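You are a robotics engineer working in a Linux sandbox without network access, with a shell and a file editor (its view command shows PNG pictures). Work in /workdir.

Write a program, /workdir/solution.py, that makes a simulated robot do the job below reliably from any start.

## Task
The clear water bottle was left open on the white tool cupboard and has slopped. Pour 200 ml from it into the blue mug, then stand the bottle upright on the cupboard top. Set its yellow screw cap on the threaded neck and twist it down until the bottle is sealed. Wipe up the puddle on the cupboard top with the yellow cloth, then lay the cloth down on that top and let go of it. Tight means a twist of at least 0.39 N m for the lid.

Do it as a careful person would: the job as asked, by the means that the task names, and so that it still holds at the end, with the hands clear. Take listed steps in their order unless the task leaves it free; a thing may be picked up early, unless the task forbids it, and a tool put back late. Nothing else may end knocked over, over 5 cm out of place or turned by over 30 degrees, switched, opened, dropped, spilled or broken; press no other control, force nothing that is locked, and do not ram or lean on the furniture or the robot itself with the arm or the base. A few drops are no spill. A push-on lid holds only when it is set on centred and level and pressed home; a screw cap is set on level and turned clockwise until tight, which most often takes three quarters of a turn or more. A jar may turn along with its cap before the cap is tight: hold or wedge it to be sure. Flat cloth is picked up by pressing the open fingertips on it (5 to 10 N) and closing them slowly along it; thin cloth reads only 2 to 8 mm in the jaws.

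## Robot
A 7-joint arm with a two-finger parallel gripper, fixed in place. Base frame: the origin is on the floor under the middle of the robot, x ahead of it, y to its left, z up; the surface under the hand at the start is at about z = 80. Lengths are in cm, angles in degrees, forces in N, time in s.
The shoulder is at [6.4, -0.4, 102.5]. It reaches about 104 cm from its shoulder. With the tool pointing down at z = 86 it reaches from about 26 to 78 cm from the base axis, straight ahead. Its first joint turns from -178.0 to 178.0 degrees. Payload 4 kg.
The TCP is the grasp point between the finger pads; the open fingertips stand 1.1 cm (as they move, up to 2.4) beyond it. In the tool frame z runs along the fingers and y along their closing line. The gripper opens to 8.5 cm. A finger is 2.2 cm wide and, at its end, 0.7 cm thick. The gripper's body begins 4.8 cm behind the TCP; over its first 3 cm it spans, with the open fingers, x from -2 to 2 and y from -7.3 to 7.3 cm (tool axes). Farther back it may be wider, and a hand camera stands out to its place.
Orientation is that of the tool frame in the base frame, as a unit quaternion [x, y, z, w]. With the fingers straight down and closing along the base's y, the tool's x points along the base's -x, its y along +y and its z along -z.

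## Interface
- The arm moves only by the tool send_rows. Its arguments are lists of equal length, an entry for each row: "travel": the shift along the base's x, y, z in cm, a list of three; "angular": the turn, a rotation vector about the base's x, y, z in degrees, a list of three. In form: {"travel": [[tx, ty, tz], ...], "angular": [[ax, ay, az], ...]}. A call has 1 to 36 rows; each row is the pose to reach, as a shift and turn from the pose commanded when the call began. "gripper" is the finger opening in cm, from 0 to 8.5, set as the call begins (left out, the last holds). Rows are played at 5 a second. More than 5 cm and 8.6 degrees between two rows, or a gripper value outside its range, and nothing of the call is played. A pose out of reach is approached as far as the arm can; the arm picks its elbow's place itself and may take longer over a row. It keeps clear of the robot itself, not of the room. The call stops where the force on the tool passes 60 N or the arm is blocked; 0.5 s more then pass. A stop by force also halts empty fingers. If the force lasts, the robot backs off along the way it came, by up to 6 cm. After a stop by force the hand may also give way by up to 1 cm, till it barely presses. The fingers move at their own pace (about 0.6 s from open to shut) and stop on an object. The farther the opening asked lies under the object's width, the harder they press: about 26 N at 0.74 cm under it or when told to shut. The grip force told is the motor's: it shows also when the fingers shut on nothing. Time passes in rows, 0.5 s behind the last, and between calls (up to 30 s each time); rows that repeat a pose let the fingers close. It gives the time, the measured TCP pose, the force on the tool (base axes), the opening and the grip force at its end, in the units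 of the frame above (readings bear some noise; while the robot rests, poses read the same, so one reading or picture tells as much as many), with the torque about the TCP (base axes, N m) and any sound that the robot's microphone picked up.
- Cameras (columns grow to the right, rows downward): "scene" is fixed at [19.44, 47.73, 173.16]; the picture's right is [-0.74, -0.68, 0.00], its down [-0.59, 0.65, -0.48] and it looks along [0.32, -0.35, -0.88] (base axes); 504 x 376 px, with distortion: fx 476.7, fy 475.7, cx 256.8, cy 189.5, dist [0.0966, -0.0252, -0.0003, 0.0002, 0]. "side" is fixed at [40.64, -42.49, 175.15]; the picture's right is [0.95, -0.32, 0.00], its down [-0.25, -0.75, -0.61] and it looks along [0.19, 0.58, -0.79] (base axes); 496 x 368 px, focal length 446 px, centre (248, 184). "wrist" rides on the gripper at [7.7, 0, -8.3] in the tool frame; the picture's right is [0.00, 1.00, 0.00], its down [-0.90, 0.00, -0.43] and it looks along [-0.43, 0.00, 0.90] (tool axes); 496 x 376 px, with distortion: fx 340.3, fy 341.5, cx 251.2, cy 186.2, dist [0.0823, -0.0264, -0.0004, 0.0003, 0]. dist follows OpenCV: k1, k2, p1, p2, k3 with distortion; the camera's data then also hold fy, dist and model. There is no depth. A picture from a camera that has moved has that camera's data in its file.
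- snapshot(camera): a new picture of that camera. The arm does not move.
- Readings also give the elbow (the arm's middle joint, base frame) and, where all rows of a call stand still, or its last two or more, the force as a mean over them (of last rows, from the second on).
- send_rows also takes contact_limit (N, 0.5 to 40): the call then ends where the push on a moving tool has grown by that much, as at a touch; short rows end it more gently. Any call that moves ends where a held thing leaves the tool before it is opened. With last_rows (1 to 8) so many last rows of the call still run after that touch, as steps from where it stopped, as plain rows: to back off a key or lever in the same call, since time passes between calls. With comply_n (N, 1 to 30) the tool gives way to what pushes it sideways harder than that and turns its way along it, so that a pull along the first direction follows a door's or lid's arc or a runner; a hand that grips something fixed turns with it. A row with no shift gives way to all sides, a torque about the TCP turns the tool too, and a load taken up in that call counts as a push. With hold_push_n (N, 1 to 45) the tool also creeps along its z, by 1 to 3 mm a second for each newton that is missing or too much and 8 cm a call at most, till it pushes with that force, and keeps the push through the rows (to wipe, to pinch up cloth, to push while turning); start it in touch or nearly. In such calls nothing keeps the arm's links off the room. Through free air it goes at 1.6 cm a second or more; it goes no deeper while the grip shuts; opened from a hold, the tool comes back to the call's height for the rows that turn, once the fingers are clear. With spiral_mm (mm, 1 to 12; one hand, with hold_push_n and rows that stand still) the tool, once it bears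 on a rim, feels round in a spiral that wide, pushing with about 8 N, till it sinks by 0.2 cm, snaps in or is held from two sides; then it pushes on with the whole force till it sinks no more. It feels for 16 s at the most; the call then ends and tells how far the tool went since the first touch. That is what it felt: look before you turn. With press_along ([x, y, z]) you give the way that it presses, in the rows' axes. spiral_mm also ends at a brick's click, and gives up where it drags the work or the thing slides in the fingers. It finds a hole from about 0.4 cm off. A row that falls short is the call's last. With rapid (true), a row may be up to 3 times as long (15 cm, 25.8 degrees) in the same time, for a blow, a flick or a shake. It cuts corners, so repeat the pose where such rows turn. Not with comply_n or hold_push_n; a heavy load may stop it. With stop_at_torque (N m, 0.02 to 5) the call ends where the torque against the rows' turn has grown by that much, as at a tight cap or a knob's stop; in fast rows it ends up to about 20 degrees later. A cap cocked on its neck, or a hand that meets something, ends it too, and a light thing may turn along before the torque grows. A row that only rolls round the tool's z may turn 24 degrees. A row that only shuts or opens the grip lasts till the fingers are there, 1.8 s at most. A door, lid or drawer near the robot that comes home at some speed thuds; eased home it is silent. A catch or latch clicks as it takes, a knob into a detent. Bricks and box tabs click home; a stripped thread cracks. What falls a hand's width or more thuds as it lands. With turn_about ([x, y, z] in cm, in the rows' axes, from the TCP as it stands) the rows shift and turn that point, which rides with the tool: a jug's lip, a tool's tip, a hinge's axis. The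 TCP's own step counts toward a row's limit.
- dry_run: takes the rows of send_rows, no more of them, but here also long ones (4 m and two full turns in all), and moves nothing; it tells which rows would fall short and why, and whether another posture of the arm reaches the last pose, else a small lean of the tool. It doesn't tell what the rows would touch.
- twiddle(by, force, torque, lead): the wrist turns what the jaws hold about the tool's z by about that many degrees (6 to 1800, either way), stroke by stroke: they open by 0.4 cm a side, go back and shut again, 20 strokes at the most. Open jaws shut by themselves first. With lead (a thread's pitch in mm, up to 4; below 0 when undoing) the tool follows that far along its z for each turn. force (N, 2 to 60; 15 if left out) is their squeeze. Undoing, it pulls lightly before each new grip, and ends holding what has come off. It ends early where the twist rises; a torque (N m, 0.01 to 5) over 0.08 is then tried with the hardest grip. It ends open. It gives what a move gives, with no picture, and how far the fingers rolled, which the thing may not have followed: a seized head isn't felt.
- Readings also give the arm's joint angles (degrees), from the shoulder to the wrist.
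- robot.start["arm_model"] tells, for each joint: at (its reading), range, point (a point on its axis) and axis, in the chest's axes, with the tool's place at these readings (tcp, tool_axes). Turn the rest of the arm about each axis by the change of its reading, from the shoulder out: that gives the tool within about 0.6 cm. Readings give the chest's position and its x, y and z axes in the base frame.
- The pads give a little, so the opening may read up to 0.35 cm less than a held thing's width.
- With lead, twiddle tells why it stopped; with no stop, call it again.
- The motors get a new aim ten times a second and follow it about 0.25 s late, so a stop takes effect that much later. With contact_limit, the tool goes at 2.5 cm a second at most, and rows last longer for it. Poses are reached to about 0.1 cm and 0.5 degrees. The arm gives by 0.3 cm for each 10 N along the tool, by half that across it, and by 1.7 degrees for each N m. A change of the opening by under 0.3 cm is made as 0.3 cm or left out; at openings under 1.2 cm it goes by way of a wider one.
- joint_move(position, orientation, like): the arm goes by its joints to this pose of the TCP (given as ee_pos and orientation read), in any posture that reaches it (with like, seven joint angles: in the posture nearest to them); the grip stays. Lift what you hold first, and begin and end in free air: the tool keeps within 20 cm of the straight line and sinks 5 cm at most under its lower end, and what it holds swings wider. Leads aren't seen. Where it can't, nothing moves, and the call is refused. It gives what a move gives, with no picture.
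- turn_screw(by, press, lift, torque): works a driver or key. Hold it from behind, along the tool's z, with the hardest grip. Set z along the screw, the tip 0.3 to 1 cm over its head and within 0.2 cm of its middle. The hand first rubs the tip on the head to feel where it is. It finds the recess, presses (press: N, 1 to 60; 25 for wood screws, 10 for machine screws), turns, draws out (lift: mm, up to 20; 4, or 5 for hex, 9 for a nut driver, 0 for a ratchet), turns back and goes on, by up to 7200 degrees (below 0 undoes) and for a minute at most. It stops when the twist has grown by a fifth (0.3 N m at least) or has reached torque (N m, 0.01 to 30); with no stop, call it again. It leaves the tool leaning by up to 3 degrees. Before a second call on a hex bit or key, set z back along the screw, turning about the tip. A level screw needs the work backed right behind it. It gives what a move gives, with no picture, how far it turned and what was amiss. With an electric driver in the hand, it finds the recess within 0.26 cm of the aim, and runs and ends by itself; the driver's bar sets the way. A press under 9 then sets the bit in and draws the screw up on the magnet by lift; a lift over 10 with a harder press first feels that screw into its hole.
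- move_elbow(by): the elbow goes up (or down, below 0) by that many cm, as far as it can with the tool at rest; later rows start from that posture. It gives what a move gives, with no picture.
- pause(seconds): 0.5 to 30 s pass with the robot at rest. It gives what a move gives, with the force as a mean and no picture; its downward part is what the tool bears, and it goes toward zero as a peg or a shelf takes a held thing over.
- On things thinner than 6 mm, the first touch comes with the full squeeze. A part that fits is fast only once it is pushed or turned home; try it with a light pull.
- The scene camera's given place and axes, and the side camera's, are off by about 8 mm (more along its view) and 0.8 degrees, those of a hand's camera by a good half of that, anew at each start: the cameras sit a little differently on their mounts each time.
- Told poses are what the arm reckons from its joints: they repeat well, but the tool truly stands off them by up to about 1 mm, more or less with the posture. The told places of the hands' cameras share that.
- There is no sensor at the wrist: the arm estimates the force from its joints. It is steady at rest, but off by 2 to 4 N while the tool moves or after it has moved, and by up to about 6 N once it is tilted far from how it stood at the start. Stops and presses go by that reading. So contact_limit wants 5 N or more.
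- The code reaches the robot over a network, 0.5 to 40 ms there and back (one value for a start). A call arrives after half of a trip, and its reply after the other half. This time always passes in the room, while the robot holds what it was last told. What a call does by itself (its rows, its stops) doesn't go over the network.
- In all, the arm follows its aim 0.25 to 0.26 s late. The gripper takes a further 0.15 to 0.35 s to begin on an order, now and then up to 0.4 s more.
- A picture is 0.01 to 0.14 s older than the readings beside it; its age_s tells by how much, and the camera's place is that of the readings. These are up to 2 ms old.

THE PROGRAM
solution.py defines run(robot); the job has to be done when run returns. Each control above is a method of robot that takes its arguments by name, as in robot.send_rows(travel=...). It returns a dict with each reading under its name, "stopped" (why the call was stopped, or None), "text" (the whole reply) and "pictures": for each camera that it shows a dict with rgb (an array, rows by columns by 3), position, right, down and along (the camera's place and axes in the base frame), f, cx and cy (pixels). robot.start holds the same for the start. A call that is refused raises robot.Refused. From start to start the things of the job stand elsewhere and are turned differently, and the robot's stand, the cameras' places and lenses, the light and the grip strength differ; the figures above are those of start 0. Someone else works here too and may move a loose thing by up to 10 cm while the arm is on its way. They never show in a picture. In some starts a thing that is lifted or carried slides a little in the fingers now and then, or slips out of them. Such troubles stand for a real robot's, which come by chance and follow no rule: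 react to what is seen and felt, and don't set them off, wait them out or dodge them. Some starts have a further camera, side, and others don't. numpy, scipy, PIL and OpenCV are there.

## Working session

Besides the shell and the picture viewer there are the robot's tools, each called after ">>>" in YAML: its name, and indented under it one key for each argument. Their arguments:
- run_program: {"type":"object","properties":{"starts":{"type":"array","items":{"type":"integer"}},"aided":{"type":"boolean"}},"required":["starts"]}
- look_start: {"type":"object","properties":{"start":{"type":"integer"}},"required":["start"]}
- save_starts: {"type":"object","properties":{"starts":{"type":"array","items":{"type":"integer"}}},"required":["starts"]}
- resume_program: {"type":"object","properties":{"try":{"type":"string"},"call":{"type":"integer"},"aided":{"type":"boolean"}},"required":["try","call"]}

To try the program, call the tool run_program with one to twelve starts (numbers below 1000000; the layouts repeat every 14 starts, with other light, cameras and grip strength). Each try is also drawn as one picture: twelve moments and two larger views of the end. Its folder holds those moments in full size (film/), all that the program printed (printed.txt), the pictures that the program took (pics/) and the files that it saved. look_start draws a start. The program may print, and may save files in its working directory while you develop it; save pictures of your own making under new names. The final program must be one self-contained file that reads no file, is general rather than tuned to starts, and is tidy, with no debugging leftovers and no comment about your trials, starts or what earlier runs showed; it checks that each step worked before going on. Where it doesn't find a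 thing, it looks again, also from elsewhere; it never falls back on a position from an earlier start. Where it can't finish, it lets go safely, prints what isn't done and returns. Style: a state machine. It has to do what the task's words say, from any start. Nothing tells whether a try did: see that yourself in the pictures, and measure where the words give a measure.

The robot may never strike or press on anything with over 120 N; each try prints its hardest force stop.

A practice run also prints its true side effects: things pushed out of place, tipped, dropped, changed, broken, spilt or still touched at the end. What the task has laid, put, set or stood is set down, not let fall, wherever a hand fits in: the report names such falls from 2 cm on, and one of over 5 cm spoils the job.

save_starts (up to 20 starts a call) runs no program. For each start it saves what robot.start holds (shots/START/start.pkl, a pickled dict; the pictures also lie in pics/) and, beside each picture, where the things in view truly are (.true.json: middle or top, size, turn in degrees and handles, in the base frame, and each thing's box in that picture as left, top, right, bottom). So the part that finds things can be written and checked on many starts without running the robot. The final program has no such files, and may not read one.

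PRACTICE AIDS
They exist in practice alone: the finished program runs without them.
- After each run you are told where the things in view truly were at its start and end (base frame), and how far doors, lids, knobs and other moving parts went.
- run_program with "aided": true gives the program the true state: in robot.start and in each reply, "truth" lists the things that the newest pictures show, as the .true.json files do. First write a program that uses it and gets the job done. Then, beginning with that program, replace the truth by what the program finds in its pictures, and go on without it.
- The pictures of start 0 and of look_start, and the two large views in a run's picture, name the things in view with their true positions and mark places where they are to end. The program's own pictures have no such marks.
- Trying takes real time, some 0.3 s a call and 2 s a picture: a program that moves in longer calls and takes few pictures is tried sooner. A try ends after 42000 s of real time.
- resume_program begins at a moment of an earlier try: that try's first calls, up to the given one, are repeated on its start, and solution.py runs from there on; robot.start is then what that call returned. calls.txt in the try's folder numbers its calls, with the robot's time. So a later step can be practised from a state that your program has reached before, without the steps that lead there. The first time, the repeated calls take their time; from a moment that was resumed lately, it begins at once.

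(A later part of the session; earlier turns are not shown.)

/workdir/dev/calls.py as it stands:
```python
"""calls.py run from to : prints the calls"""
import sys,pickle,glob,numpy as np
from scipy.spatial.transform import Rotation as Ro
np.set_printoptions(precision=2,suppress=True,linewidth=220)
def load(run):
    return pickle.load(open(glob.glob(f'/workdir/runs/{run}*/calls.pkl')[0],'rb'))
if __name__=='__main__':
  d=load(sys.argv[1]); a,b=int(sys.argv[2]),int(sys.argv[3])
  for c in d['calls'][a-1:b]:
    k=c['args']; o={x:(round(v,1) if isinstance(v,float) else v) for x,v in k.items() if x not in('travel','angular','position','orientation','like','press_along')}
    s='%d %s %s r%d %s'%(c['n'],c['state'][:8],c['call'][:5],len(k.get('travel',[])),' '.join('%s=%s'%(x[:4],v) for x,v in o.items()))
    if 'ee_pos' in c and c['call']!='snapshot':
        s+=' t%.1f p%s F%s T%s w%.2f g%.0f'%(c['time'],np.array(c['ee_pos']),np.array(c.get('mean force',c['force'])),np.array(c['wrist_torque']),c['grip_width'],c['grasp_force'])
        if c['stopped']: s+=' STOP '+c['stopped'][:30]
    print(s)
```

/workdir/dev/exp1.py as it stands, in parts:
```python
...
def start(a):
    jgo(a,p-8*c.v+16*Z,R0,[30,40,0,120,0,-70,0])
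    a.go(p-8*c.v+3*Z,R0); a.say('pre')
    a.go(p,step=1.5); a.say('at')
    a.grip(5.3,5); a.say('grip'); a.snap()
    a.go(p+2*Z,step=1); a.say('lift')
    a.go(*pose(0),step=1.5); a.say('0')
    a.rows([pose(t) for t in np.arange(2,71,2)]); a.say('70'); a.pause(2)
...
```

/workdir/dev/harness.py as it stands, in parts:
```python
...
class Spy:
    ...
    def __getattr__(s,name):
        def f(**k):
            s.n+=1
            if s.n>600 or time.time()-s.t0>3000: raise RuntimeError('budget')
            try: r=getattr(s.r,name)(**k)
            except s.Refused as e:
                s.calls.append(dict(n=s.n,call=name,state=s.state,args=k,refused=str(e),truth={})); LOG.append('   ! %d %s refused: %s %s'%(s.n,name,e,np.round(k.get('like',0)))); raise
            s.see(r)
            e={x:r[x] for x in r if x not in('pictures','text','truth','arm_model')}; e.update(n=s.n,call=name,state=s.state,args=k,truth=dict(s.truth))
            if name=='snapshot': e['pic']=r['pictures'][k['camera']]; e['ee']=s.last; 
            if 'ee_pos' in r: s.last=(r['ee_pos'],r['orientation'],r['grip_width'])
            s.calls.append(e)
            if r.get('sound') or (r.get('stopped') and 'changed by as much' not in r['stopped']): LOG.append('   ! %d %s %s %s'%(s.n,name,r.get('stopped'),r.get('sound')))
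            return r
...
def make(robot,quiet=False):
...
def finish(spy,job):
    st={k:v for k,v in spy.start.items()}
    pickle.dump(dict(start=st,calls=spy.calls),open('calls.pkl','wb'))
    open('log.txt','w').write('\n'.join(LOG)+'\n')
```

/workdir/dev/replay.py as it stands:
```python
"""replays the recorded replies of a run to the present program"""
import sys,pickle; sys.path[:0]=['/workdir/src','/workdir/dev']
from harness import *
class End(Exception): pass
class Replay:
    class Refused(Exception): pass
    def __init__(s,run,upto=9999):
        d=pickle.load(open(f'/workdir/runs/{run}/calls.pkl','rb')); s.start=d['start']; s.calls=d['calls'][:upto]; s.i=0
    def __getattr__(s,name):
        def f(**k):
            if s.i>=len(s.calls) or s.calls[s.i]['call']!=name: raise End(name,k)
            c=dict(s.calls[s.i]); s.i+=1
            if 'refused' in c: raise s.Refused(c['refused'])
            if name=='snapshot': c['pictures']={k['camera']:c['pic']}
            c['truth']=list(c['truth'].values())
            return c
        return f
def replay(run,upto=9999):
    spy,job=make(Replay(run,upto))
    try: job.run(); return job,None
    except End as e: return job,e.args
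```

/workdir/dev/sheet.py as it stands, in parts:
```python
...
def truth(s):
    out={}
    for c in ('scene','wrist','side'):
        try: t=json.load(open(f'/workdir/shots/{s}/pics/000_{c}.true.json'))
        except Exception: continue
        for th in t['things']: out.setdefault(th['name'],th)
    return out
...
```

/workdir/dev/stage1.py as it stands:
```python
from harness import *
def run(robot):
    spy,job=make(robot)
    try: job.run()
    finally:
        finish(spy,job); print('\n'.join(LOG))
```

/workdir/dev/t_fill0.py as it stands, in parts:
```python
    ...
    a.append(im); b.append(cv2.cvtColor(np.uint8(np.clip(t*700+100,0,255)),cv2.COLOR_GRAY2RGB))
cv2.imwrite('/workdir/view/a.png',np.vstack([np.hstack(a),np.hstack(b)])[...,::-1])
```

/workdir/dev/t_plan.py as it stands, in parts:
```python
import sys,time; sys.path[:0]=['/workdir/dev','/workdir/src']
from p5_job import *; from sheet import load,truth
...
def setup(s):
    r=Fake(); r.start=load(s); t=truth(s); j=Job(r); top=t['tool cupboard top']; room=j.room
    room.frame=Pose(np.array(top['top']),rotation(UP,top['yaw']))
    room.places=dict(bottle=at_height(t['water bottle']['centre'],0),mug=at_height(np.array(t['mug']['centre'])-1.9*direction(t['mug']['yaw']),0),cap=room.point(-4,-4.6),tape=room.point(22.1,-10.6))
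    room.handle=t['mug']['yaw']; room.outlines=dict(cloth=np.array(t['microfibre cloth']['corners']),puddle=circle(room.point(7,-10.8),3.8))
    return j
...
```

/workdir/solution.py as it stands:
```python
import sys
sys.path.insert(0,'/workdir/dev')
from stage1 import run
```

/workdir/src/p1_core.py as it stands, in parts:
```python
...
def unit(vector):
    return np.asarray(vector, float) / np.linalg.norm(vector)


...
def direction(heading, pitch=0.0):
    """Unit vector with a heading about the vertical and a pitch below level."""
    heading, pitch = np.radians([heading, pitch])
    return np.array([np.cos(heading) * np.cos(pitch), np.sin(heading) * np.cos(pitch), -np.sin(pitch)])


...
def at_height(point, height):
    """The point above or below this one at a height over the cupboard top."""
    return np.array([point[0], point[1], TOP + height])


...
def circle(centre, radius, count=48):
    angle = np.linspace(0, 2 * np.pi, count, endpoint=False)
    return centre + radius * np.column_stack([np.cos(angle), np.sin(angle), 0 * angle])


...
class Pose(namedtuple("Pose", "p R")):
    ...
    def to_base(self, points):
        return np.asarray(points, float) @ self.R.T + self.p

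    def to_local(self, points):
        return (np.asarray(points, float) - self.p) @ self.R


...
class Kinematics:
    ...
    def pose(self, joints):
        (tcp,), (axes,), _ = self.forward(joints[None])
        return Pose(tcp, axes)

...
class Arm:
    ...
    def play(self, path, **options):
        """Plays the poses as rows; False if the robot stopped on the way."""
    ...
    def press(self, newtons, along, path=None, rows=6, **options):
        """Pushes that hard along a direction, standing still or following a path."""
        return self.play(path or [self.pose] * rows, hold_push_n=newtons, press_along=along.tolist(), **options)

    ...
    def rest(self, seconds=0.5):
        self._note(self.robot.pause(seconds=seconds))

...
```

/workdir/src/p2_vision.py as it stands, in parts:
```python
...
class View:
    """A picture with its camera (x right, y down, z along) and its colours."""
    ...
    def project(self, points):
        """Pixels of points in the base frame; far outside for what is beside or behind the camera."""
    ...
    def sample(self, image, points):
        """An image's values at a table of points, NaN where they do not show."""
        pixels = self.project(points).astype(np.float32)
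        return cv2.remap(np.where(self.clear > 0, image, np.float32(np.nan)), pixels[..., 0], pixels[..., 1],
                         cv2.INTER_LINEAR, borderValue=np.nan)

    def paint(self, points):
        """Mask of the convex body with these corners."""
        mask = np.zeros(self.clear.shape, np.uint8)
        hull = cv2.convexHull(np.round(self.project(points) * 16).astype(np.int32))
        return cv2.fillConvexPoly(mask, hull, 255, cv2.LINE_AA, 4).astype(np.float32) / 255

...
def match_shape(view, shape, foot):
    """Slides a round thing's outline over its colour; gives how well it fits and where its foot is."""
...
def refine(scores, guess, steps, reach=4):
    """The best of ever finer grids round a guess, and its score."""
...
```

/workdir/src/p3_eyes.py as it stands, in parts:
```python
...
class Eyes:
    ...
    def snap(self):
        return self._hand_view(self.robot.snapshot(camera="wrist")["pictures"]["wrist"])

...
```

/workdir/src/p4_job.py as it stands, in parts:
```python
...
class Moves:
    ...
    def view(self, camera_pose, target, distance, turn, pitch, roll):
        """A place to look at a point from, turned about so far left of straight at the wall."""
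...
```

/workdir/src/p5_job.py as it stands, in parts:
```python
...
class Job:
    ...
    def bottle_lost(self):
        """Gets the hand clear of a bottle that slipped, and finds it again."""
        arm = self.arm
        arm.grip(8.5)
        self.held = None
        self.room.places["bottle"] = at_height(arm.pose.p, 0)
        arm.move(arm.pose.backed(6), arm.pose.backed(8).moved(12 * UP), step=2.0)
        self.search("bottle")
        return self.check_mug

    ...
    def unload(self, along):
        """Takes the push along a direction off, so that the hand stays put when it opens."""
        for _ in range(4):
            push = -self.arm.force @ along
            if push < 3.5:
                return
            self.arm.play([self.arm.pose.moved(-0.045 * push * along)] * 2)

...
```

```bash
cd /workdir; cat > dev/hybrid.py <<'E'
"""replays the first calls of a run, then goes on with the live robot (for resume_program)"""
from replay import *
class Hybrid:
    def __init__(s,run,n,live):
        s.rep=Replay(run,n); s.live=live; s.start=s.rep.start; s.Refused=live.Refused; s.rep.Refused=live.Refused; s.n=n
    def __getattr__(s,name):
        return getattr(s.rep if s.rep.i<s.n else s.live,name)
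def rel(spy):
    l,b=spy.truth['lid'],spy.truth['water bottle']; ax=unit(np.array(l['centre'])-b['centre']); xs=[]
    for t in (l,b):
        h=direction(t['yaw']); xs.append(unit(h-UP*(h@ax)/ax[2]))
    return np.degrees(np.arctan2(np.cross(xs[0],xs[1])@ax,xs[0]@xs[1]))
E
cat > dev/exp_tw.py <<'E'
from hybrid import *
def run(robot):
    spy,job=make(Hybrid('032_start0',98,robot)); arm=job.arm
    def twist(on_axis,down,squeeze):
        r0=rel(spy); print('rel0',r0)
        def rep(tag):
            job.eyes.snap(); ax=arm.pose.R@down
            print(tag,'rel %.1f'%(rel(spy)+161),'bot',spy.truth['water bottle']['yaw'],'P %.1f T %.2f w %.2f'%(-arm.force@ax,-arm.torque@ax,arm.width),'cap',arm.pose.to_local(spy.truth['lid']['centre']),'adv %.2f'%((arm.pose.p-p0)@ax))
        p0=arm.pose.p; rep('start')
        for push in (20,23,26,29,32):
            arm.press(push,arm.pose.R@down,rows=12); rep('push %d'%push)
            for i in range(2):
                ax=arm.pose.R@down
                arm.press(push,ax,arc(arm.pose,ax,18,arm.pose.to_base(on_axis),2.0)); rep('   tw')
            job.unload(arm.pose.R@down); ax=arm.pose.R@down
            arm.play(arc(arm.pose,ax,-36,arm.pose.to_base(on_axis),4.0)); rep('   back')
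    job.twist=twist; job.take_cloth=None
    try: job.run()
    finally:
        finish(spy,job); print('final rel',rel(spy)+161)
E
sed -i 's/from .* import run/from exp_tw import run/' solution.py
```

```text
(no output)
```

>>> resume_program:
  try: "032_start0"
  call: 98
  aided: true

```text
start 0: the program ran to its end; ended at 271 s after 56 calls; force stops 0; side effects: none; picture: runs/033_start0/film.png
truly, at the start (base frame, cm): water bottle middle [65.1, 31.9, 90.6], turned 70.0 degrees; mug middle [52.3, 46.0, 84.7], turned -53.0 degrees; tool cupboard top top [64.8, 11.0, 80.0], turned -45.0 degrees; microfibre cloth middle [42.5, 23.0, 80.3], its own corners [[58.9, 22.7, 80.5], [43.4, 38.9, 80.3], [27.0, 23.4, 80.4], [42.4, 7.2, 80.3]], 100% lying open
truly, at the end (base frame, cm): water bottle middle [57.3, 28.8, 90.6], turned -46.0 degrees; mug middle [52.3, 46.0, 84.7], turned -53.0 degrees; tool cupboard top top [64.8, 11.0, 80.0], turned -45.0 degrees; microfibre cloth middle [42.5, 23.0, 80.3], its own corners [[58.9, 22.7, 80.5], [43.4, 38.9, 80.3], [27.0, 23.4, 80.4], [42.4, 7.2, 80.3]], 100% lying open; lid middle [57.3, 28.8, 101.0], turned 101.0 degrees; top left parts cabinet drawer middle [72.5, 18.2, 103.4], slid to 0.0 (shut 0.0, open 12.5); middle left parts cabinet drawer middle [72.5, 18.2, 93.7], slid to 0.0 (shut 0.0, open 12.5); top second parts cabinet drawer middle [79.4, 11.3, 103.4], slid to 0.0 (shut 0.0, open 12.5); bottom left parts cabinet drawer middle [72.5, 18.2, 84.0], slid to 0.0 (shut 0.0, open 12.5); middle second parts cabinet drawer middle [79.4, 11.3, 93.7], slid to 0.0 (shut 0.0, open 12.5); bottom second parts cabinet drawer middle [79.4, 11.3, 84.0], slid to 0.0 (shut 0.0, open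 12.5); top third parts cabinet drawer middle [86.2, 4.4, 103.4], slid to 0.0 (shut 0.0, open 12.5); middle third parts cabinet drawer middle [86.2, 4.4, 93.7], slid to 0.0 (shut 0.0, open 12.5); angle bracket middle [86.3, 4.5, 93.9], turned -135.0 degrees; bottom third parts cabinet drawer middle [86.2, 4.4, 84.0], slid to 0.0 (shut 0.0, open 12.5)
truly, parts that move: top left parts cabinet drawer slides from 0 (shut) to 125 (open) mm: 0 at the start, 0 to 0 on the way, 0 at the end; middle left parts cabinet drawer slides from 0 (shut) to 125 (open) mm: 0 at the start, 0 to 0 on the way, 0 at the end; top second parts cabinet drawer slides from 0 (shut) to 125 (open) mm: 0 at the start, 0 to 0 on the way, 0 at the end; middle second parts cabinet drawer slides from 0 (shut) to 125 (open) mm: 0 at the start, 0 to 0 on the way, 0 at the end; top third parts cabinet drawer slides from 0 (shut) to 125 (open) mm: 0 at the start, 0 to 0 on the way, 0 at the end; bottom left parts cabinet drawer slides from 0 (shut) to 125 (open) mm: 0 at the start, 0 to 0 on the way, 0 at the end; middle third parts cabinet drawer slides from 0 (shut) to 125 (open) mm: 0 at the start, 0 to 0 on the way, 0 at the end; bottom second parts cabinet drawer slides from 0 (shut) to 125 (open) mm: 0 at the start, 0 to 0 on the way, 0 at the end
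rel0 -160.4155422511746
start rel 0.6 bot -138.0 P -0.4 T -0.05 w 3.12 cap [-0.    0.07  1.82] adv 0.00
push 20 rel -0.1 bot -139.0 P 17.3 T 0.02 w 3.12 cap [-0.04  0.04  1.86] adv 0.08
   tw rel 8.8 bot -147.0 P 18.5 T 0.44 w 3.17 cap [-0.01 -0.02  1.8 ] adv 0.21
   tw rel 10.0 bot -167.0 P 17.2 T 0.20 w 3.17 cap [ 0.01 -0.03  1.77] adv 0.24
   back rel 10.0 bot -128.0 P 3.1 T -0.06 w 3.17 cap [-0.02  0.03  1.72] adv 0.17
push 23 rel 10.4 bot -128.0 P 20.0 T -0.02 w 3.17 cap [0.03 0.03 1.75] adv 0.21
   tw rel 12.6 bot -143.0 P 22.0 T 0.42 w 3.17 cap [0.02 0.   1.64] adv 0.30
   tw rel 12.7 bot -161.0 P 21.0 T 0.26 w 3.19 cap [0.1  0.01 1.68] adv 0.34
   back rel 11.9 bot -124.0 P 1.8 T -0.08 w 3.17 cap [ 0.08 -0.03  1.68] adv 0.24
push 26 rel 12.4 bot -124.0 P 22.0 T -0.04 w 3.17 cap [ 0.08 -0.03  1.67] adv 0.36
   tw rel 14.2 bot -138.0 P 26.0 T 0.47 w 3.17 cap [ 0.07 -0.02  1.64] adv 0.38
   tw rel 14.0 bot -147.0 P 23.8 T 0.46 w 3.24 cap [ 0.37 -0.01  1.47] adv 0.66
   back rel 13.8 bot -113.0 P 1.7 T -0.02 w 3.19 cap [0.33 0.05 1.47] adv 0.54
push 29 rel 12.8 bot -114.0 P 24.5 T -0.12 w 3.19 cap [0.28 0.02 1.41] adv 0.71
   tw rel 14.4 bot -115.0 P 24.1 T 0.61 w 3.17 cap [ 0.64 -0.03  1.05] adv 1.18
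   tw rel 14.0 bot -117.0 P 25.2 T 0.29 w 3.24 cap [ 1.   -0.03  0.78] adv 1.57
   back rel 12.6 bot -88.0 P 1.9 T -0.20 w 3.17 cap [0.98 0.03 0.66] adv 1.48
push 32 rel 13.3 bot -88.0 P 26.9 T -0.13 w 3.17 cap [ 0.99 -0.01  0.63] adv 1.74
   tw rel 13.3 bot -85.0 P 0.7 T -0.08 w 2.83 cap [ 1.8  -0.02 -0.14] adv 2.76
   tw rel 14.5 bot -83.0 P 4.0 T 0.10 w 2.76 cap [ 2.   -0.04  0.02] adv 3.07
   back rel 13.4 bot -53.0 P -1.6 T -0.02 w 2.69 cap [2.08 0.06 0.08] adv 2.88
Not done: wipe up the puddle, lay the cloth down.
final rel 13.999999999999972
```

```bash
cd /workdir; python3 dev/calls.py 032 115 152 | cut -c1-150; ls runs/032_start0/film; ls runs/032_start0/pics | grep png | tail -12 | tr '\n' ' '
```

```text
115 take_clo joint r0  t222.9 p[ 24.8   24.5  115.71] F[ 1.   0.7 -1.5] T[ 0.01  0.11 -0.04] w4.80 g0
116 take_clo send_ r2 grip=8.5 t224.4 p[ 24.89  24.56 115.71] F[ 1.4   0.14 -2.17] T[0.08 0.07 0.04] w8.47 g0
117 take_clo snaps r0 came=wrist
118 take_clo joint r0  t227.8 p[ 42.61  22.95 100.23] F[-0.1 -1.1 -0.6] T[0.06 0.02 0.03] w8.47 g0
119 take_clo send_ r2 grip=6.5 t229.1 p[ 42.59  22.96 100.25] F[-0.12 -1.12 -0.49] T[0.05 0.04 0.03] w6.48 g0
120 take_clo send_ r7  t231.2 p[42.54 23.03 85.22] F[ 1.   0.1 -1. ] T[-0.09  0.25  0.11] w6.48 g0
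121 take_clo send_ r18 cont=5 t235.6 p[42.59 23.03 82.13] F[-0.3  0.8  1.7] T[-0.01  0.12  0.04] w6.53 g1 STOP stopped in row 18: the force o
122 take_clo send_ r5 hold=7 t237.1 p[42.61 23.02 82.05] F[-0.22  0.93  5.75] T[-0.04  0.21  0.02] w6.55 g1
123 take_clo send_ r4 hold=7 grip=5.2 t239.1 p[42.63 23.03 82.36] F[1.4  1.33 7.66] T[-0.13  0.41  0.01] w5.09 g2
124 take_clo send_ r4 hold=7 grip=3.9 t240.8 p[42.71 23.09 82.56] F[1.75 0.3  7.5 ] T[ 0.09  0.39 -0.03] w3.91 g2
125 take_clo send_ r4 hold=7 grip=2.6 t242.9 p[42.66 23.08 82.71] F[2.87 1.4  7.01] T[ 0.01  0.39 -0.11] w2.52 g1
126 take_clo send_ r4 hold=7 grip=1.3 t245.1 p[42.68 23.08 82.75] F[-0.66  1.21  6.93] T[ 0.05 -0.13 -0.12] w1.32 g2
127 take_clo send_ r4 hold=7 grip=0 t247.2 p[42.63 23.05 82.73] F[0.76 0.22 6.88] T[ 0.08  0.26 -0.14] w0.77 g14
128 take_clo send_ r5  t248.7 p[42.55 23.01 87.31] F[ 0.7  1.1 -1. ] T[-0.08  0.07 -0.07] w0.77 g14
129 take_clo send_ r7  t250.7 p[ 42.58  22.99 100.28] F[ 2.2 -0.1 -0.9] T[0.08 0.27 0.02] w0.77 g14
130 take_clo snaps r0 came=wrist
131 wipe send_ r21  t255.8 p[54.51  1.83 85.5 ] F[1.1 0.  0.7] T[0.02 0.12 0.05] w0.77 g14
132 wipe send_ r8 hold=7 t257.9 p[54.58  1.84 84.12] F[0.56 1.07 1.82] T[-0.25  0.11  0.12] w0.72 g14
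133 wipe send_ r15 hold=7 t261.4 p[63.73 -7.08 83.91] F[0.2 3.4 8.4] T[-0.12  0.33 -0.01] w0.72 g13
134 wipe send_ r2 hold=7 t262.4 p[64.79 -6.08 83.92] F[-1.9 -3.   7.5] T[ 0.11 -0.25 -0.04] w0.72 g14
135 wipe send_ r15 hold=7 t265.9 p[56.04  3.24 83.85] F[ 2.3 -1.2  8.2] T[-0.11 -0.08  0.05] w0.72 g14
136 wipe send_ r2 hold=7 t266.9 p[56.93  4.49 83.86] F[ 0.1 -2.1  7.3] T[-0.11  0.12 -0.05] w0.72 g14
137 wipe send_ r15 hold=7 t270.4 p[66.04 -4.04 83.87] F[-1.1  3.3  8.7] T[-0.24  0.23  0.  ] w0.72 g14
138 wipe send_ r2 hold=7 t271.3 p[67.29 -3.29 83.9 ] F[-1.   0.2  6.6] T[-0.19  0.14 -0.06] w0.77 g14
139 wipe send_ r15 hold=7 t274.9 p[58.66  5.71 83.84] F[ 2.3 -2.6  8.4] T[ 0.15 -0.06 -0.16] w0.72 g14
140 wipe send_ r14 hold=7 t278.2 p[67.17 -2.67 83.87] F[-1.8  3.3  7. ] T[-0.19  0.14  0.04] w0.72 g14
141 wipe send_ r3 hold=7 t279.5 p[66.14 -4.34 83.88] F[2.  3.5 9.1] T[-0.14 -0.01 -0.02] w0.72 g14
142 wipe send_ r14 hold=7 t282.9 p[57.22  4.22 83.85] F[ 1.6 -0.2  8.5] T[-0.06 -0.12 -0.05] w0.72 g14
143 wipe send_ r2 hold=7 t283.8 p[55.83  3.36 83.88] F[1.3 2.  6.4] T[-0.01 -0.08  0.  ] w0.77 g14
144 wipe send_ r15 hold=7 t287.4 p[64.52 -5.57 83.88] F[1.  3.5 6.1] T[-0.25  0.34 -0.04] w0.72 g14
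145 wipe send_ r3 hold=7 t288.5 p[63.95 -7.29 83.85] F[2.3 2.  8.4] T[0.21 0.19 0.01] w0.72 g14
146 wipe send_ r15 hold=7 t292.0 p[54.55  1.48 83.85] F[ 3.5 -3.2  7. ] T[0.25 0.28 0.  ] w0.72 g14
147 wipe send_ r22  t297.0 p[42.31 23.09 99.83] F[ 2.3 -1.  -1.5] T[ 0.2   0.25 -0.02] w0.72 g13
148 lay_clot send_ r10  t299.5 p[42.42 23.05 85.55] F[ 0.4 -0.7  1.3] T[0.18 0.16 0.17] w0.72 g14
149 lay_clot send_ r8 cont=5 t301.5 p[42.42 23.14 84.52] F[ 1.1 -1.3  2.9] T[0.3  0.25 0.04] w0.72 g14 STOP stopped in row 7: the force on
150 lay_clot send_ r4 grip=6.0 t303.5 p[42.4  23.04 84.37] F[1.51 0.89 0.67] T[-0.15  0.41  0.06] w6.07 g0
151 lay_clot send_ r6  t305.2 p[42.36 23.12 99.42] F[ 1.3 -0.5 -2.3] T[ 0.13  0.18 -0.07] w6.07 g0
152 check_to joint r0  t308.4 p[ 24.91  24.48 115.69] F[ 2.3  0.5 -1.7] T[-0.09  0.19  0.02] w6.07 g0
00_0s.png
01_18s.png
02_40s.png
03_54s.png
04_76s.png
05_99s.png
06_129s.png
07_152s.png
08_184s.png
09_218s.png
10_278s.png
11_320s.png
070_wrist.png 108_wrist.png 111_wrist.png 114_wrist.png 116_wrist.png 122_wrist.png 131_wrist.png 141_wrist.png 144_wrist.png 159_wrist.png 186_wrist.png 190_wrist.png 
```

View /workdir/runs/032_start0/film.png

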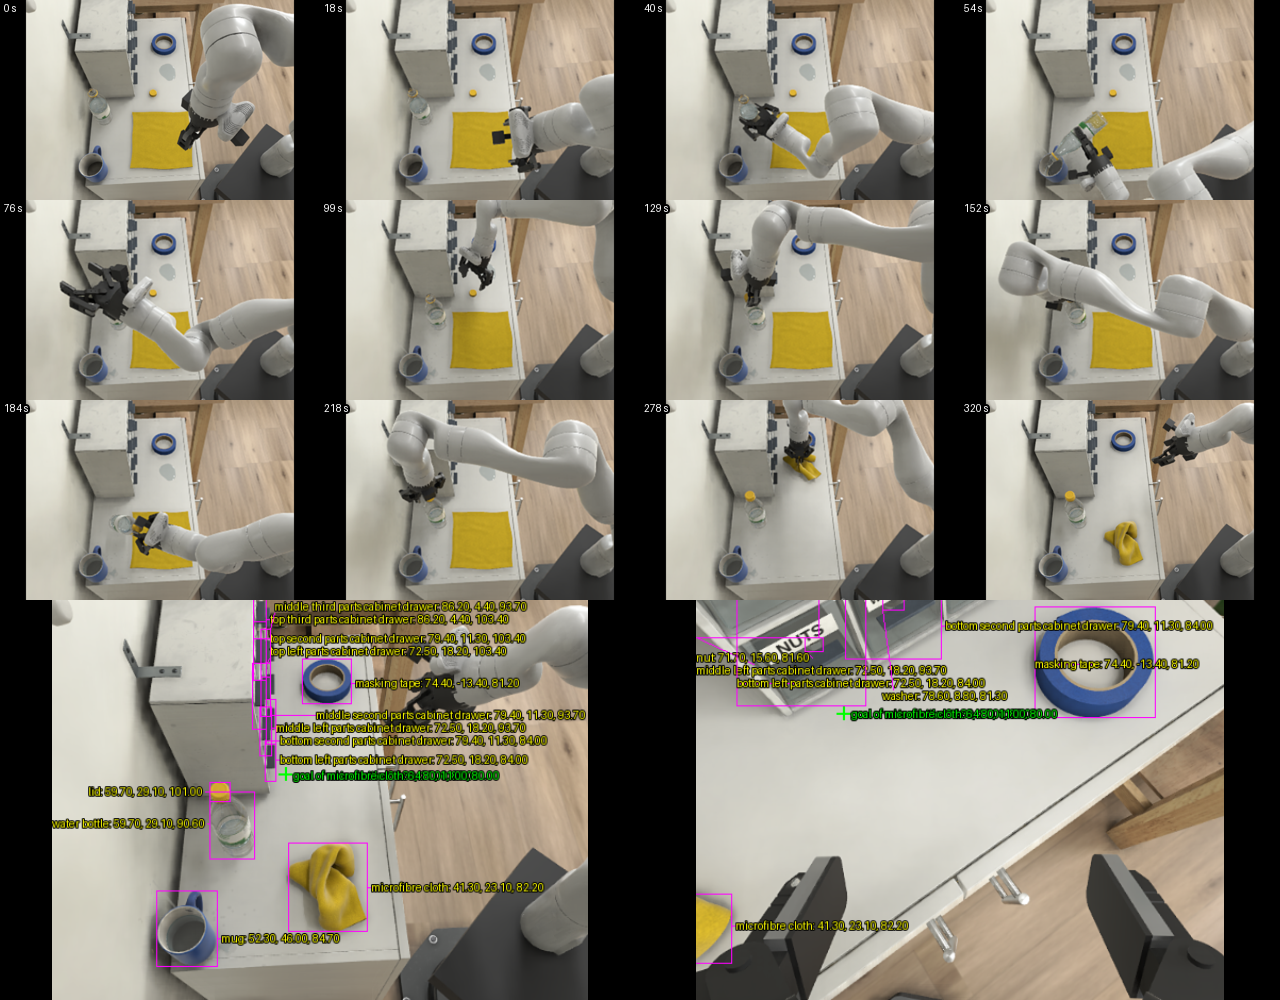

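```bash
cd /workdir; cat > dev/t_mug.py <<'E'
import sys; sys.path[:0]=['/workdir/dev','/workdir/src']
from p5_job import *; from calls import load
np.set_printoptions(precision=2,suppress=True)
ring=circle(np.zeros(3),1.0,72)
def edge(view,image,mid,rad,gap,scale,mask=None):
    a,b=(mid[:,None]+(np.reshape(rad,(-1,1,1))+g)*ring for g in(-gap,gap))
    st=np.tanh((view.sample(image,a)-view.sample(image,b))/scale)
    if mask is not None: st=st*view.sample(mask,b)
    return np.nansum(st,1)/len(ring)
ims=[]
for run in sys.argv[1:]:
  d=load(run)
  for c in d['calls']:
    if c['call']=='snapshot' and c['state']=='check_mug':
        v=View(c['pic']); t=c['truth']['mug']; foot=at_height(np.array(t['centre'])-1.9*direction(t['yaw']),0)
        fit,foot=match_shape(v,SHAPES['mug'],foot)
        white=cv2.GaussianBlur(np.log(v.rgb[...,0]/v.rgb[...,2]),(0,0),0.7); top=at_height(foot,9.5); R=v.camera.R
        off,sc=refine(lambda o:edge(v,white,top+o@R.T,3.75,0.08,0.4),np.zeros(3),np.array([[.12,.12,.4],[.04,.04,.15],[.015,.015,.05]]),5)
        rim=top+R@off
        mouth=v.paint(circle(rim,3.4)); tint=cv2.GaussianBlur(v.tint,(0,0),1.2); dark=cv2.GaussianBlur(v.tint-v.light,(0,0),1.0)
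        res=[]
        for im,scl in ((tint,.08),(dark,.15)):
            G=np.array(list(product(np.arange(2,6,.02),np.arange(3.1,3.7,.05))))
            s=edge(v,im,rim-np.outer(G[:,0],UP),G[:,1],0.1,scl,mouth); b=G[s.argmax()]; k=np.isclose(G[:,1],3.45); res+= [*b,s.max(),G[k][s[k].argmax(),0]]
        print(run,'rim h %.2f sc %.2f'%(rim[2]-80,sc),np.array(res))
        px=v.project(at_height(foot,8)); x0,y0=(px-[80,80]).astype(int); S=3
        im=cv2.resize(c['pic']['rgb'][y0:y0+130,x0:x0+160],None,fx=S,fy=S,interpolation=cv2.INTER_CUBIC).copy()
        for r,h,col in ((3.75,0,(255,0,0)),(3.5,0,(0,255,0)),(res[5],res[4],(255,255,0))):
            for q in v.project(circle(rim-h*UP,r,24)): cv2.circle(im,tuple(((q-[x0,y0]+0.5)*S).astype(int)),1,col,-1)
        ims.append(im)
cv2.imwrite('/workdir/view/a.png',np.vstack([np.hstack(ims[i:i+3]) for i in (0,3)])[...,::-1])
E
python3 dev/t_mug.py 031_start0 031_start1 031_start2 030 032
```

```text
031_start0 rim h 8.86 sc 0.51 [3.28 3.3  0.25 3.52 3.28 3.3  0.37 3.52]
031_start0 rim h 8.98 sc 0.53 [3.38 3.35 0.24 3.52 3.38 3.35 0.32 3.5 ]
031_start1 rim h 9.93 sc 0.59 [3.5  3.35 0.27 3.66 3.42 3.3  0.4  3.68]
031_start1 rim h 9.87 sc 0.67 [3.68 3.45 0.28 3.68 3.68 3.45 0.36 3.68]
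031_start2 rim h 10.08 sc 0.53 [3.74 3.3  0.26 3.96 3.8  3.35 0.36 3.96]
031_start2 rim h 10.09 sc 0.55 [3.84 3.35 0.23 4.   3.82 3.35 0.31 3.98]
030 rim h 8.87 sc 0.50 [3.74 3.3  0.24 3.94 3.74 3.3  0.35 3.94]
030 rim h 8.94 sc 0.53 [3.72 3.3  0.23 3.96 3.72 3.3  0.3  3.94]
032 rim h 8.89 sc 0.51 [3.42 3.3  0.25 3.66 3.44 3.3  0.37 3.66]
032 rim h 8.94 sc 0.52 [3.46 3.3  0.23 3.68 3.44 3.3  0.3  3.66]
```

View /workdir/view/a.png

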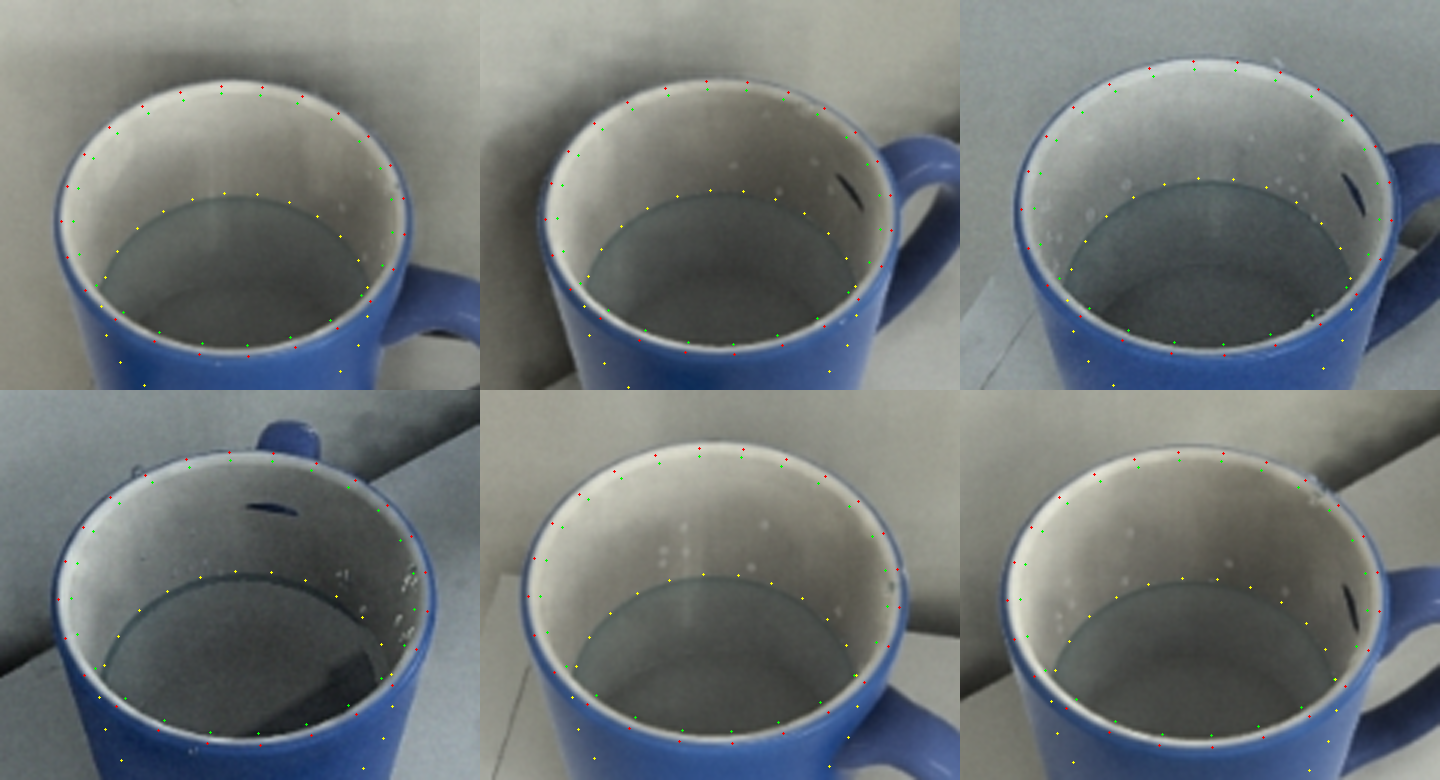

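```bash
cd /workdir; cat > dev/exp_pour.py <<'E'
from harness import *
def run(robot):
    spy,job=make(robot); arm=job.arm
    def meter(flow,pose_at,tilt):
        goal={65.1:86,65.7:80,88.0:86}.get(spy.start['truth'] and [t for t in spy.start['truth'] if t['name']=='water bottle'][0]['centre'][0],84)
        up=pose_at(0).R.T@UP; T=lambda: np.degrees(np.arccos((arm.pose.R@up)[2]))
        rec=[(arm.time,T(),arm.force[2])]; rows=int(np.ceil((goal-tilt)/7))
        arm.play([pose_at(a) for a in np.linspace(tilt,goal,rows+1)[1:]]); rec.append((arm.time,T(),arm.force[2]))
        for i in range(14): arm.rest(); rec.append((arm.time,T(),arm.force[2]))
        pickle.dump((rows,rec),open('rec.pkl','wb')); print(rows,np.array(rec).T)
        arm.play([pose_at(goal-7*i) for i in range(1,4)]); return goal-21
    job.meter_out=meter; job.eyes.water_in_mug=lambda v:200
    job.take_cap=None
    try: job.run()
    finally: finish(spy,job)
E
sed -i 's/from .* import run/from exp_pour import run/' solution.py
```

```text
(no output)
```

>>> run_program:
  starts: [0,1,2]
  aided: true

```text
start 0: the program ran to its end; ended at 98 s after 53 calls; force stops 0; side effects: none; picture: runs/034_start0/film.png
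truly, at the start (base frame, cm): water bottle middle [65.1, 31.9, 90.6], turned 70.0 degrees; mug middle [52.3, 46.0, 84.7], turned -53.0 degrees; tool cupboard top top [64.8, 11.0, 80.0], turned -45.0 degrees; microfibre cloth middle [42.5, 23.0, 80.3], its own corners [[58.9, 22.7, 80.5], [43.4, 38.9, 80.3], [27.0, 23.4, 80.4], [42.4, 7.2, 80.3]], 100% lying open
truly, at the end (base frame, cm): water bottle middle [59.4, 29.5, 90.6], turned 51.0 degrees; mug middle [52.3, 46.0, 84.7], turned -53.0 degrees; tool cupboard top top [64.8, 11.0, 80.0], turned -45.0 degrees; microfibre cloth middle [42.5, 23.0, 80.3], its own corners [[58.9, 22.7, 80.5], [43.4, 38.9, 80.3], [27.0, 23.4, 80.4], [42.4, 7.2, 80.3]], 100% lying open; lid middle [58.7, 10.6, 80.6], turned 135.0 degrees; middle left parts cabinet drawer middle [72.5, 18.2, 93.7], slid to 0.0 (shut 0.0, open 12.5); top left parts cabinet drawer middle [72.5, 18.2, 103.4], slid to 0.0 (shut 0.0, open 12.5); bottom left parts cabinet drawer middle [72.5, 18.2, 84.0], slid to 0.0 (shut 0.0, open 12.5)
truly, parts that move: top left parts cabinet drawer slides from 0 (shut) to 125 (open) mm: 0 at the start, 0 to 0 on the way, 0 at the end; middle left parts cabinet drawer slides from 0 (shut) to 125 (open) mm: 0 at the start, 0 to 0 on the way, 0 at the end; top second parts cabinet drawer slides from 0 (shut) to 125 (open) mm: 0 at the start, 0 to 0 on the way, 0 at the end; middle second parts cabinet drawer slides from 0 (shut) to 125 (open) mm: 0 at the start, 0 to 0 on the way, 0 at the end; top third parts cabinet drawer slides from 0 (shut) to 125 (open) mm: 0 at the start, 0 to 0 on the way, 0 at the end; bottom left parts cabinet drawer slides from 0 (shut) to 125 (open) mm: 0 at the start, 0 to 0 on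 the way, 0 at the end; middle third parts cabinet drawer slides from 0 (shut) to 125 (open) mm: 0 at the start, 0 to 0 on the way, 0 at the end; bottom second parts cabinet drawer slides from 0 (shut) to 125 (open) mm: 0 at the start, 0 to 0 on the way, 0 at the end
2 [[48.6  49.7  50.8  51.8  52.8  53.9  54.9  56.   57.   58.   59.1  60.1  61.1  62.2  63.2  64.2 ]
 [73.76 85.99 85.88 85.88 85.88 85.88 85.88 85.88 85.88 85.88 85.88 85.88 85.88 85.88 85.88 85.88]
 [-3.7  -5.6  -5.38 -5.19 -5.06 -5.01 -4.95 -4.91 -4.87 -4.83 -4.81 -4.79 -4.75 -4.76 -4.72 -4.7 ]]
Not done: seal the bottle, wipe up the puddle, lay the cloth down.

start 1: the program ran to its end; ended at 104 s after 54 calls; force stops 0; side effects: none; picture: runs/034_start1/film.png
truly, at the start (base frame, cm): water bottle middle [65.7, 32.0, 90.6], turned -65.0 degrees; mug middle [52.6, 42.4, 84.7], turned 0.0 degrees; tool cupboard top top [64.8, 11.0, 80.0], turned -45.0 degrees; microfibre cloth middle [42.5, 23.0, 80.3], its own corners [[58.9, 22.7, 80.5], [43.4, 38.9, 80.3], [27.0, 23.4, 80.4], [42.4, 7.2, 80.3]], 100% lying open; top left parts cabinet drawer middle [72.5, 18.2, 103.4], slid to 0.0 (shut 0.0, open 12.5); middle left parts cabinet drawer middle [72.5, 18.2, 93.7], slid to 0.0 (shut 0.0, open 12.5); lid middle [58.7, 10.6, 80.6], turned 135.0 degrees; top second parts cabinet drawer middle [79.4, 11.3, 103.4], slid to 0.0 (shut 0.0, open 12.5); bottom left parts cabinet drawer middle [72.5, 18.2, 84.0], slid to 0.0 (shut 0.0, open 12.5)
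truly, at the end (base frame, cm): water bottle middle [59.3, 29.3, 90.6], turned -77.0 degrees; mug middle [52.6, 42.4, 84.7], turned 0.0 degrees; tool cupboard top top [64.8, 11.0, 80.0], turned -45.0 degrees; microfibre cloth middle [42.5, 23.0, 80.3], its own corners [[58.9, 22.7, 80.5], [43.4, 38.9, 80.3], [27.0, 23.4, 80.4], [42.4, 7.2, 80.3]], 100% lying open; lid middle [58.7, 10.6, 80.6], turned 135.0 degrees; middle left parts cabinet drawer middle [72.5, 18.2, 93.7], slid to 0.0 (shut 0.0, open 12.5); top left parts cabinet drawer middle [72.5, 18.2, 103.4], slid to 0.0 (shut 0.0, open 12.5); bottom left parts cabinet drawer middle [72.5, 18.2, 84.0], slid to 0.0 (shut 0.0, open 12.5)
truly, parts that move: top left parts cabinet drawer slides from 0 (shut) to 125 (open) mm: 0 at the start, 0 to 0 on the way, 0 at the end; middle left parts cabinet drawer slides from 0 (shut) to 125 (open) mm: 0 at the start, 0 to 0 on the way, 0 at the end; top second parts cabinet drawer slides from 0 (shut) to 125 (open) mm: 0 at the start, 0 to 0 on the way, 0 at the end; bottom left parts cabinet drawer slides from 0 (shut) to 125 (open) mm: 0 at the start, 0 to 0 on the way, 0 at the end; middle second parts cabinet drawer slides from 0 (shut) to 125 (open) mm: 0 at the start, 0 to 0 on the way, 0 at the end; top third parts cabinet drawer slides from 0 (shut) to 125 (open) mm: 0 at the start, 0 to 0 on the way, 0 at the end; middle third parts cabinet drawer slides from 0 (shut) to 125 (open) mm: 0 at the start, 0 to 0 on the way, 0 at the end; bottom second parts cabinet drawer slides from 0 (shut) to 125 (open) mm: 0 at the start, 0 to 0 on the way, 0 at the end
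8 [[50.   52.3  53.3  54.3  55.3  56.4  57.4  58.4  59.4  60.5  61.5  62.5  63.5  64.5  65.6  66.6 ]
 [23.83 80.17 80.12 80.12 80.12 80.12 80.12 80.12 80.12 80.12 80.12 80.12 80.12 80.12 80.12 80.12]
 [-3.6  -4.4  -4.34 -4.29 -4.21 -4.19 -4.13 -4.08 -4.05 -4.06 -4.02 -4.02 -4.   -3.99 -3.96 -3.95]]
Not done: seal the bottle, wipe up the puddle, lay the cloth down.

start 2: the program ran to its end; ended at 91 s after 48 calls; force stops 0; side effects: none; picture: runs/034_start2/film.png
truly, at the start (base frame, cm): water bottle middle [88.0, 18.0, 90.6], turned 70.0 degrees; mug middle [73.5, 34.3, 84.7], turned -71.0 degrees; tool cupboard top top [86.0, 4.0, 80.0], turned -45.0 degrees; microfibre cloth middle [63.7, 15.9, 80.3], its own corners [[80.1, 15.7, 80.5], [64.6, 31.9, 80.3], [48.2, 16.3, 80.4], [63.6, 0.1, 80.3]], 100% lying open
truly, at the end (base frame, cm): water bottle middle [82.0, 20.8, 90.6], turned 89.0 degrees; mug middle [73.5, 34.3, 84.7], turned -71.0 degrees; tool cupboard top top [86.0, 4.0, 80.0], turned -45.0 degrees; microfibre cloth middle [63.7, 15.9, 80.3], its own corners [[80.1, 15.7, 80.5], [64.6, 31.9, 80.3], [48.2, 16.3, 80.4], [63.6, 0.1, 80.3]], 100% lying open; lid middle [79.9, 3.5, 80.6], turned 135.0 degrees; middle left parts cabinet drawer middle [93.7, 11.1, 93.7], slid to 0.0 (shut 0.0, open 12.5); top left parts cabinet drawer middle [93.7, 11.1, 103.4], slid to 0.0 (shut 0.0, open 12.5); bottom left parts cabinet drawer middle [93.7, 11.1, 84.0], slid to 0.0 (shut 0.0, open 12.5)
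truly, parts that move: top left parts cabinet drawer slides from 0 (shut) to 125 (open) mm: 0 at the start, 0 to 0 on the way, 0 at the end; middle left parts cabinet drawer slides from 0 (shut) to 125 (open) mm: 0 at the start, 0 to 0 on the way, 0 at the end; top second parts cabinet drawer slides from 0 (shut) to 125 (open) mm: 0 at the start, 0 to 0 on the way, 0 at the end; middle second parts cabinet drawer slides from 0 (shut) to 125 (open) mm: 0 at the start, 0 to 0 on the way, 0 at the end; bottom left parts cabinet drawer slides from 0 (shut) to 125 (open) mm: 0 at the start, 0 to 0 on the way, 0 at the end; top third parts cabinet drawer slides from 0 (shut) to 125 (open) mm: 0 at the start, 0 to 0 on the way, 0 at the end; bottom second parts cabinet drawer slides from 0 (shut) to 125 (open) mm: 0 at the start, 0 to 0 on the way, 0 at the end; middle third parts cabinet drawer slides from 0 (shut) to 125 (open) mm: 0 at the start, 0 to 0 on the way, 0 at the end
9 [[41.9  44.4  45.4  46.4  47.4  48.5  49.5  50.5  51.5  52.5  53.5  54.5  55.5  56.6  57.6  58.6 ]
 [24.09 85.93 85.76 85.76 85.76 85.76 85.76 85.76 85.76 85.76 85.76 85.76 85.76 85.76 85.76 85.76]
 [ 0.3  -0.2   0.12  0.34  0.49  0.59  0.67  0.7   0.74  0.76  0.78  0.8   0.83  0.85  0.87  0.88]]
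Not done: seal the bottle, wipe up the puddle, lay the cloth down.
```

```bash
cd /workdir; ls; wc -l src/* dev/*; cat solution.py
```

```text
dev
pics
runs
shots
solution.py
src
start0
view
      0 src/__pycache__
    428 src/p1_core.py
    239 src/p2_vision.py
    292 src/p3_eyes.py
    236 src/p4_job.py
    466 src/p5_job.py
      0 dev/__pycache__
     15 dev/calls.py
     28 dev/corner.py
     32 dev/exp1.py
     19 dev/exp10.py
     18 dev/exp11.py
     17 dev/exp12.py
     24 dev/exp13.py
     10 dev/exp14.py
     15 dev/exp15.py
     13 dev/exp16.py
     17 dev/exp2.py
     24 dev/exp3.py
     13 dev/exp4.py
     12 dev/exp5.py
     16 dev/exp6.py
     18 dev/exp7.py
     33 dev/exp8.py
      6 dev/exp9.py
     15 dev/exp_pour.py
     20 dev/exp_tw.py
     11 dev/fur.py
     55 dev/harness.py
     12 dev/hybrid.py
      9 dev/k1.py
      7 dev/lay.py
    140 dev/lib.py
      8 dev/m1.py
     10 dev/mont.py
     23 dev/rect.py
     21 dev/replay.py
     27 dev/sheet.py
      6 dev/stage1.py
     18 dev/t_dbg.py
     15 dev/t_fill.py
      8 dev/t_fill0.py
     13 dev/t_fix.py
     13 dev/t_fur.py
     11 dev/t_marks.py
     31 dev/t_mug.py
     35 dev/t_plan.py
     12 dev/t_pud.py
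     15 dev/t_ring.py
   2526 total
import sys
sys.path.insert(0,'/workdir/dev')
from exp_pour import runwc: src/__pycache__: Is a directory
wc: dev/__pycache__: Is a directory
```

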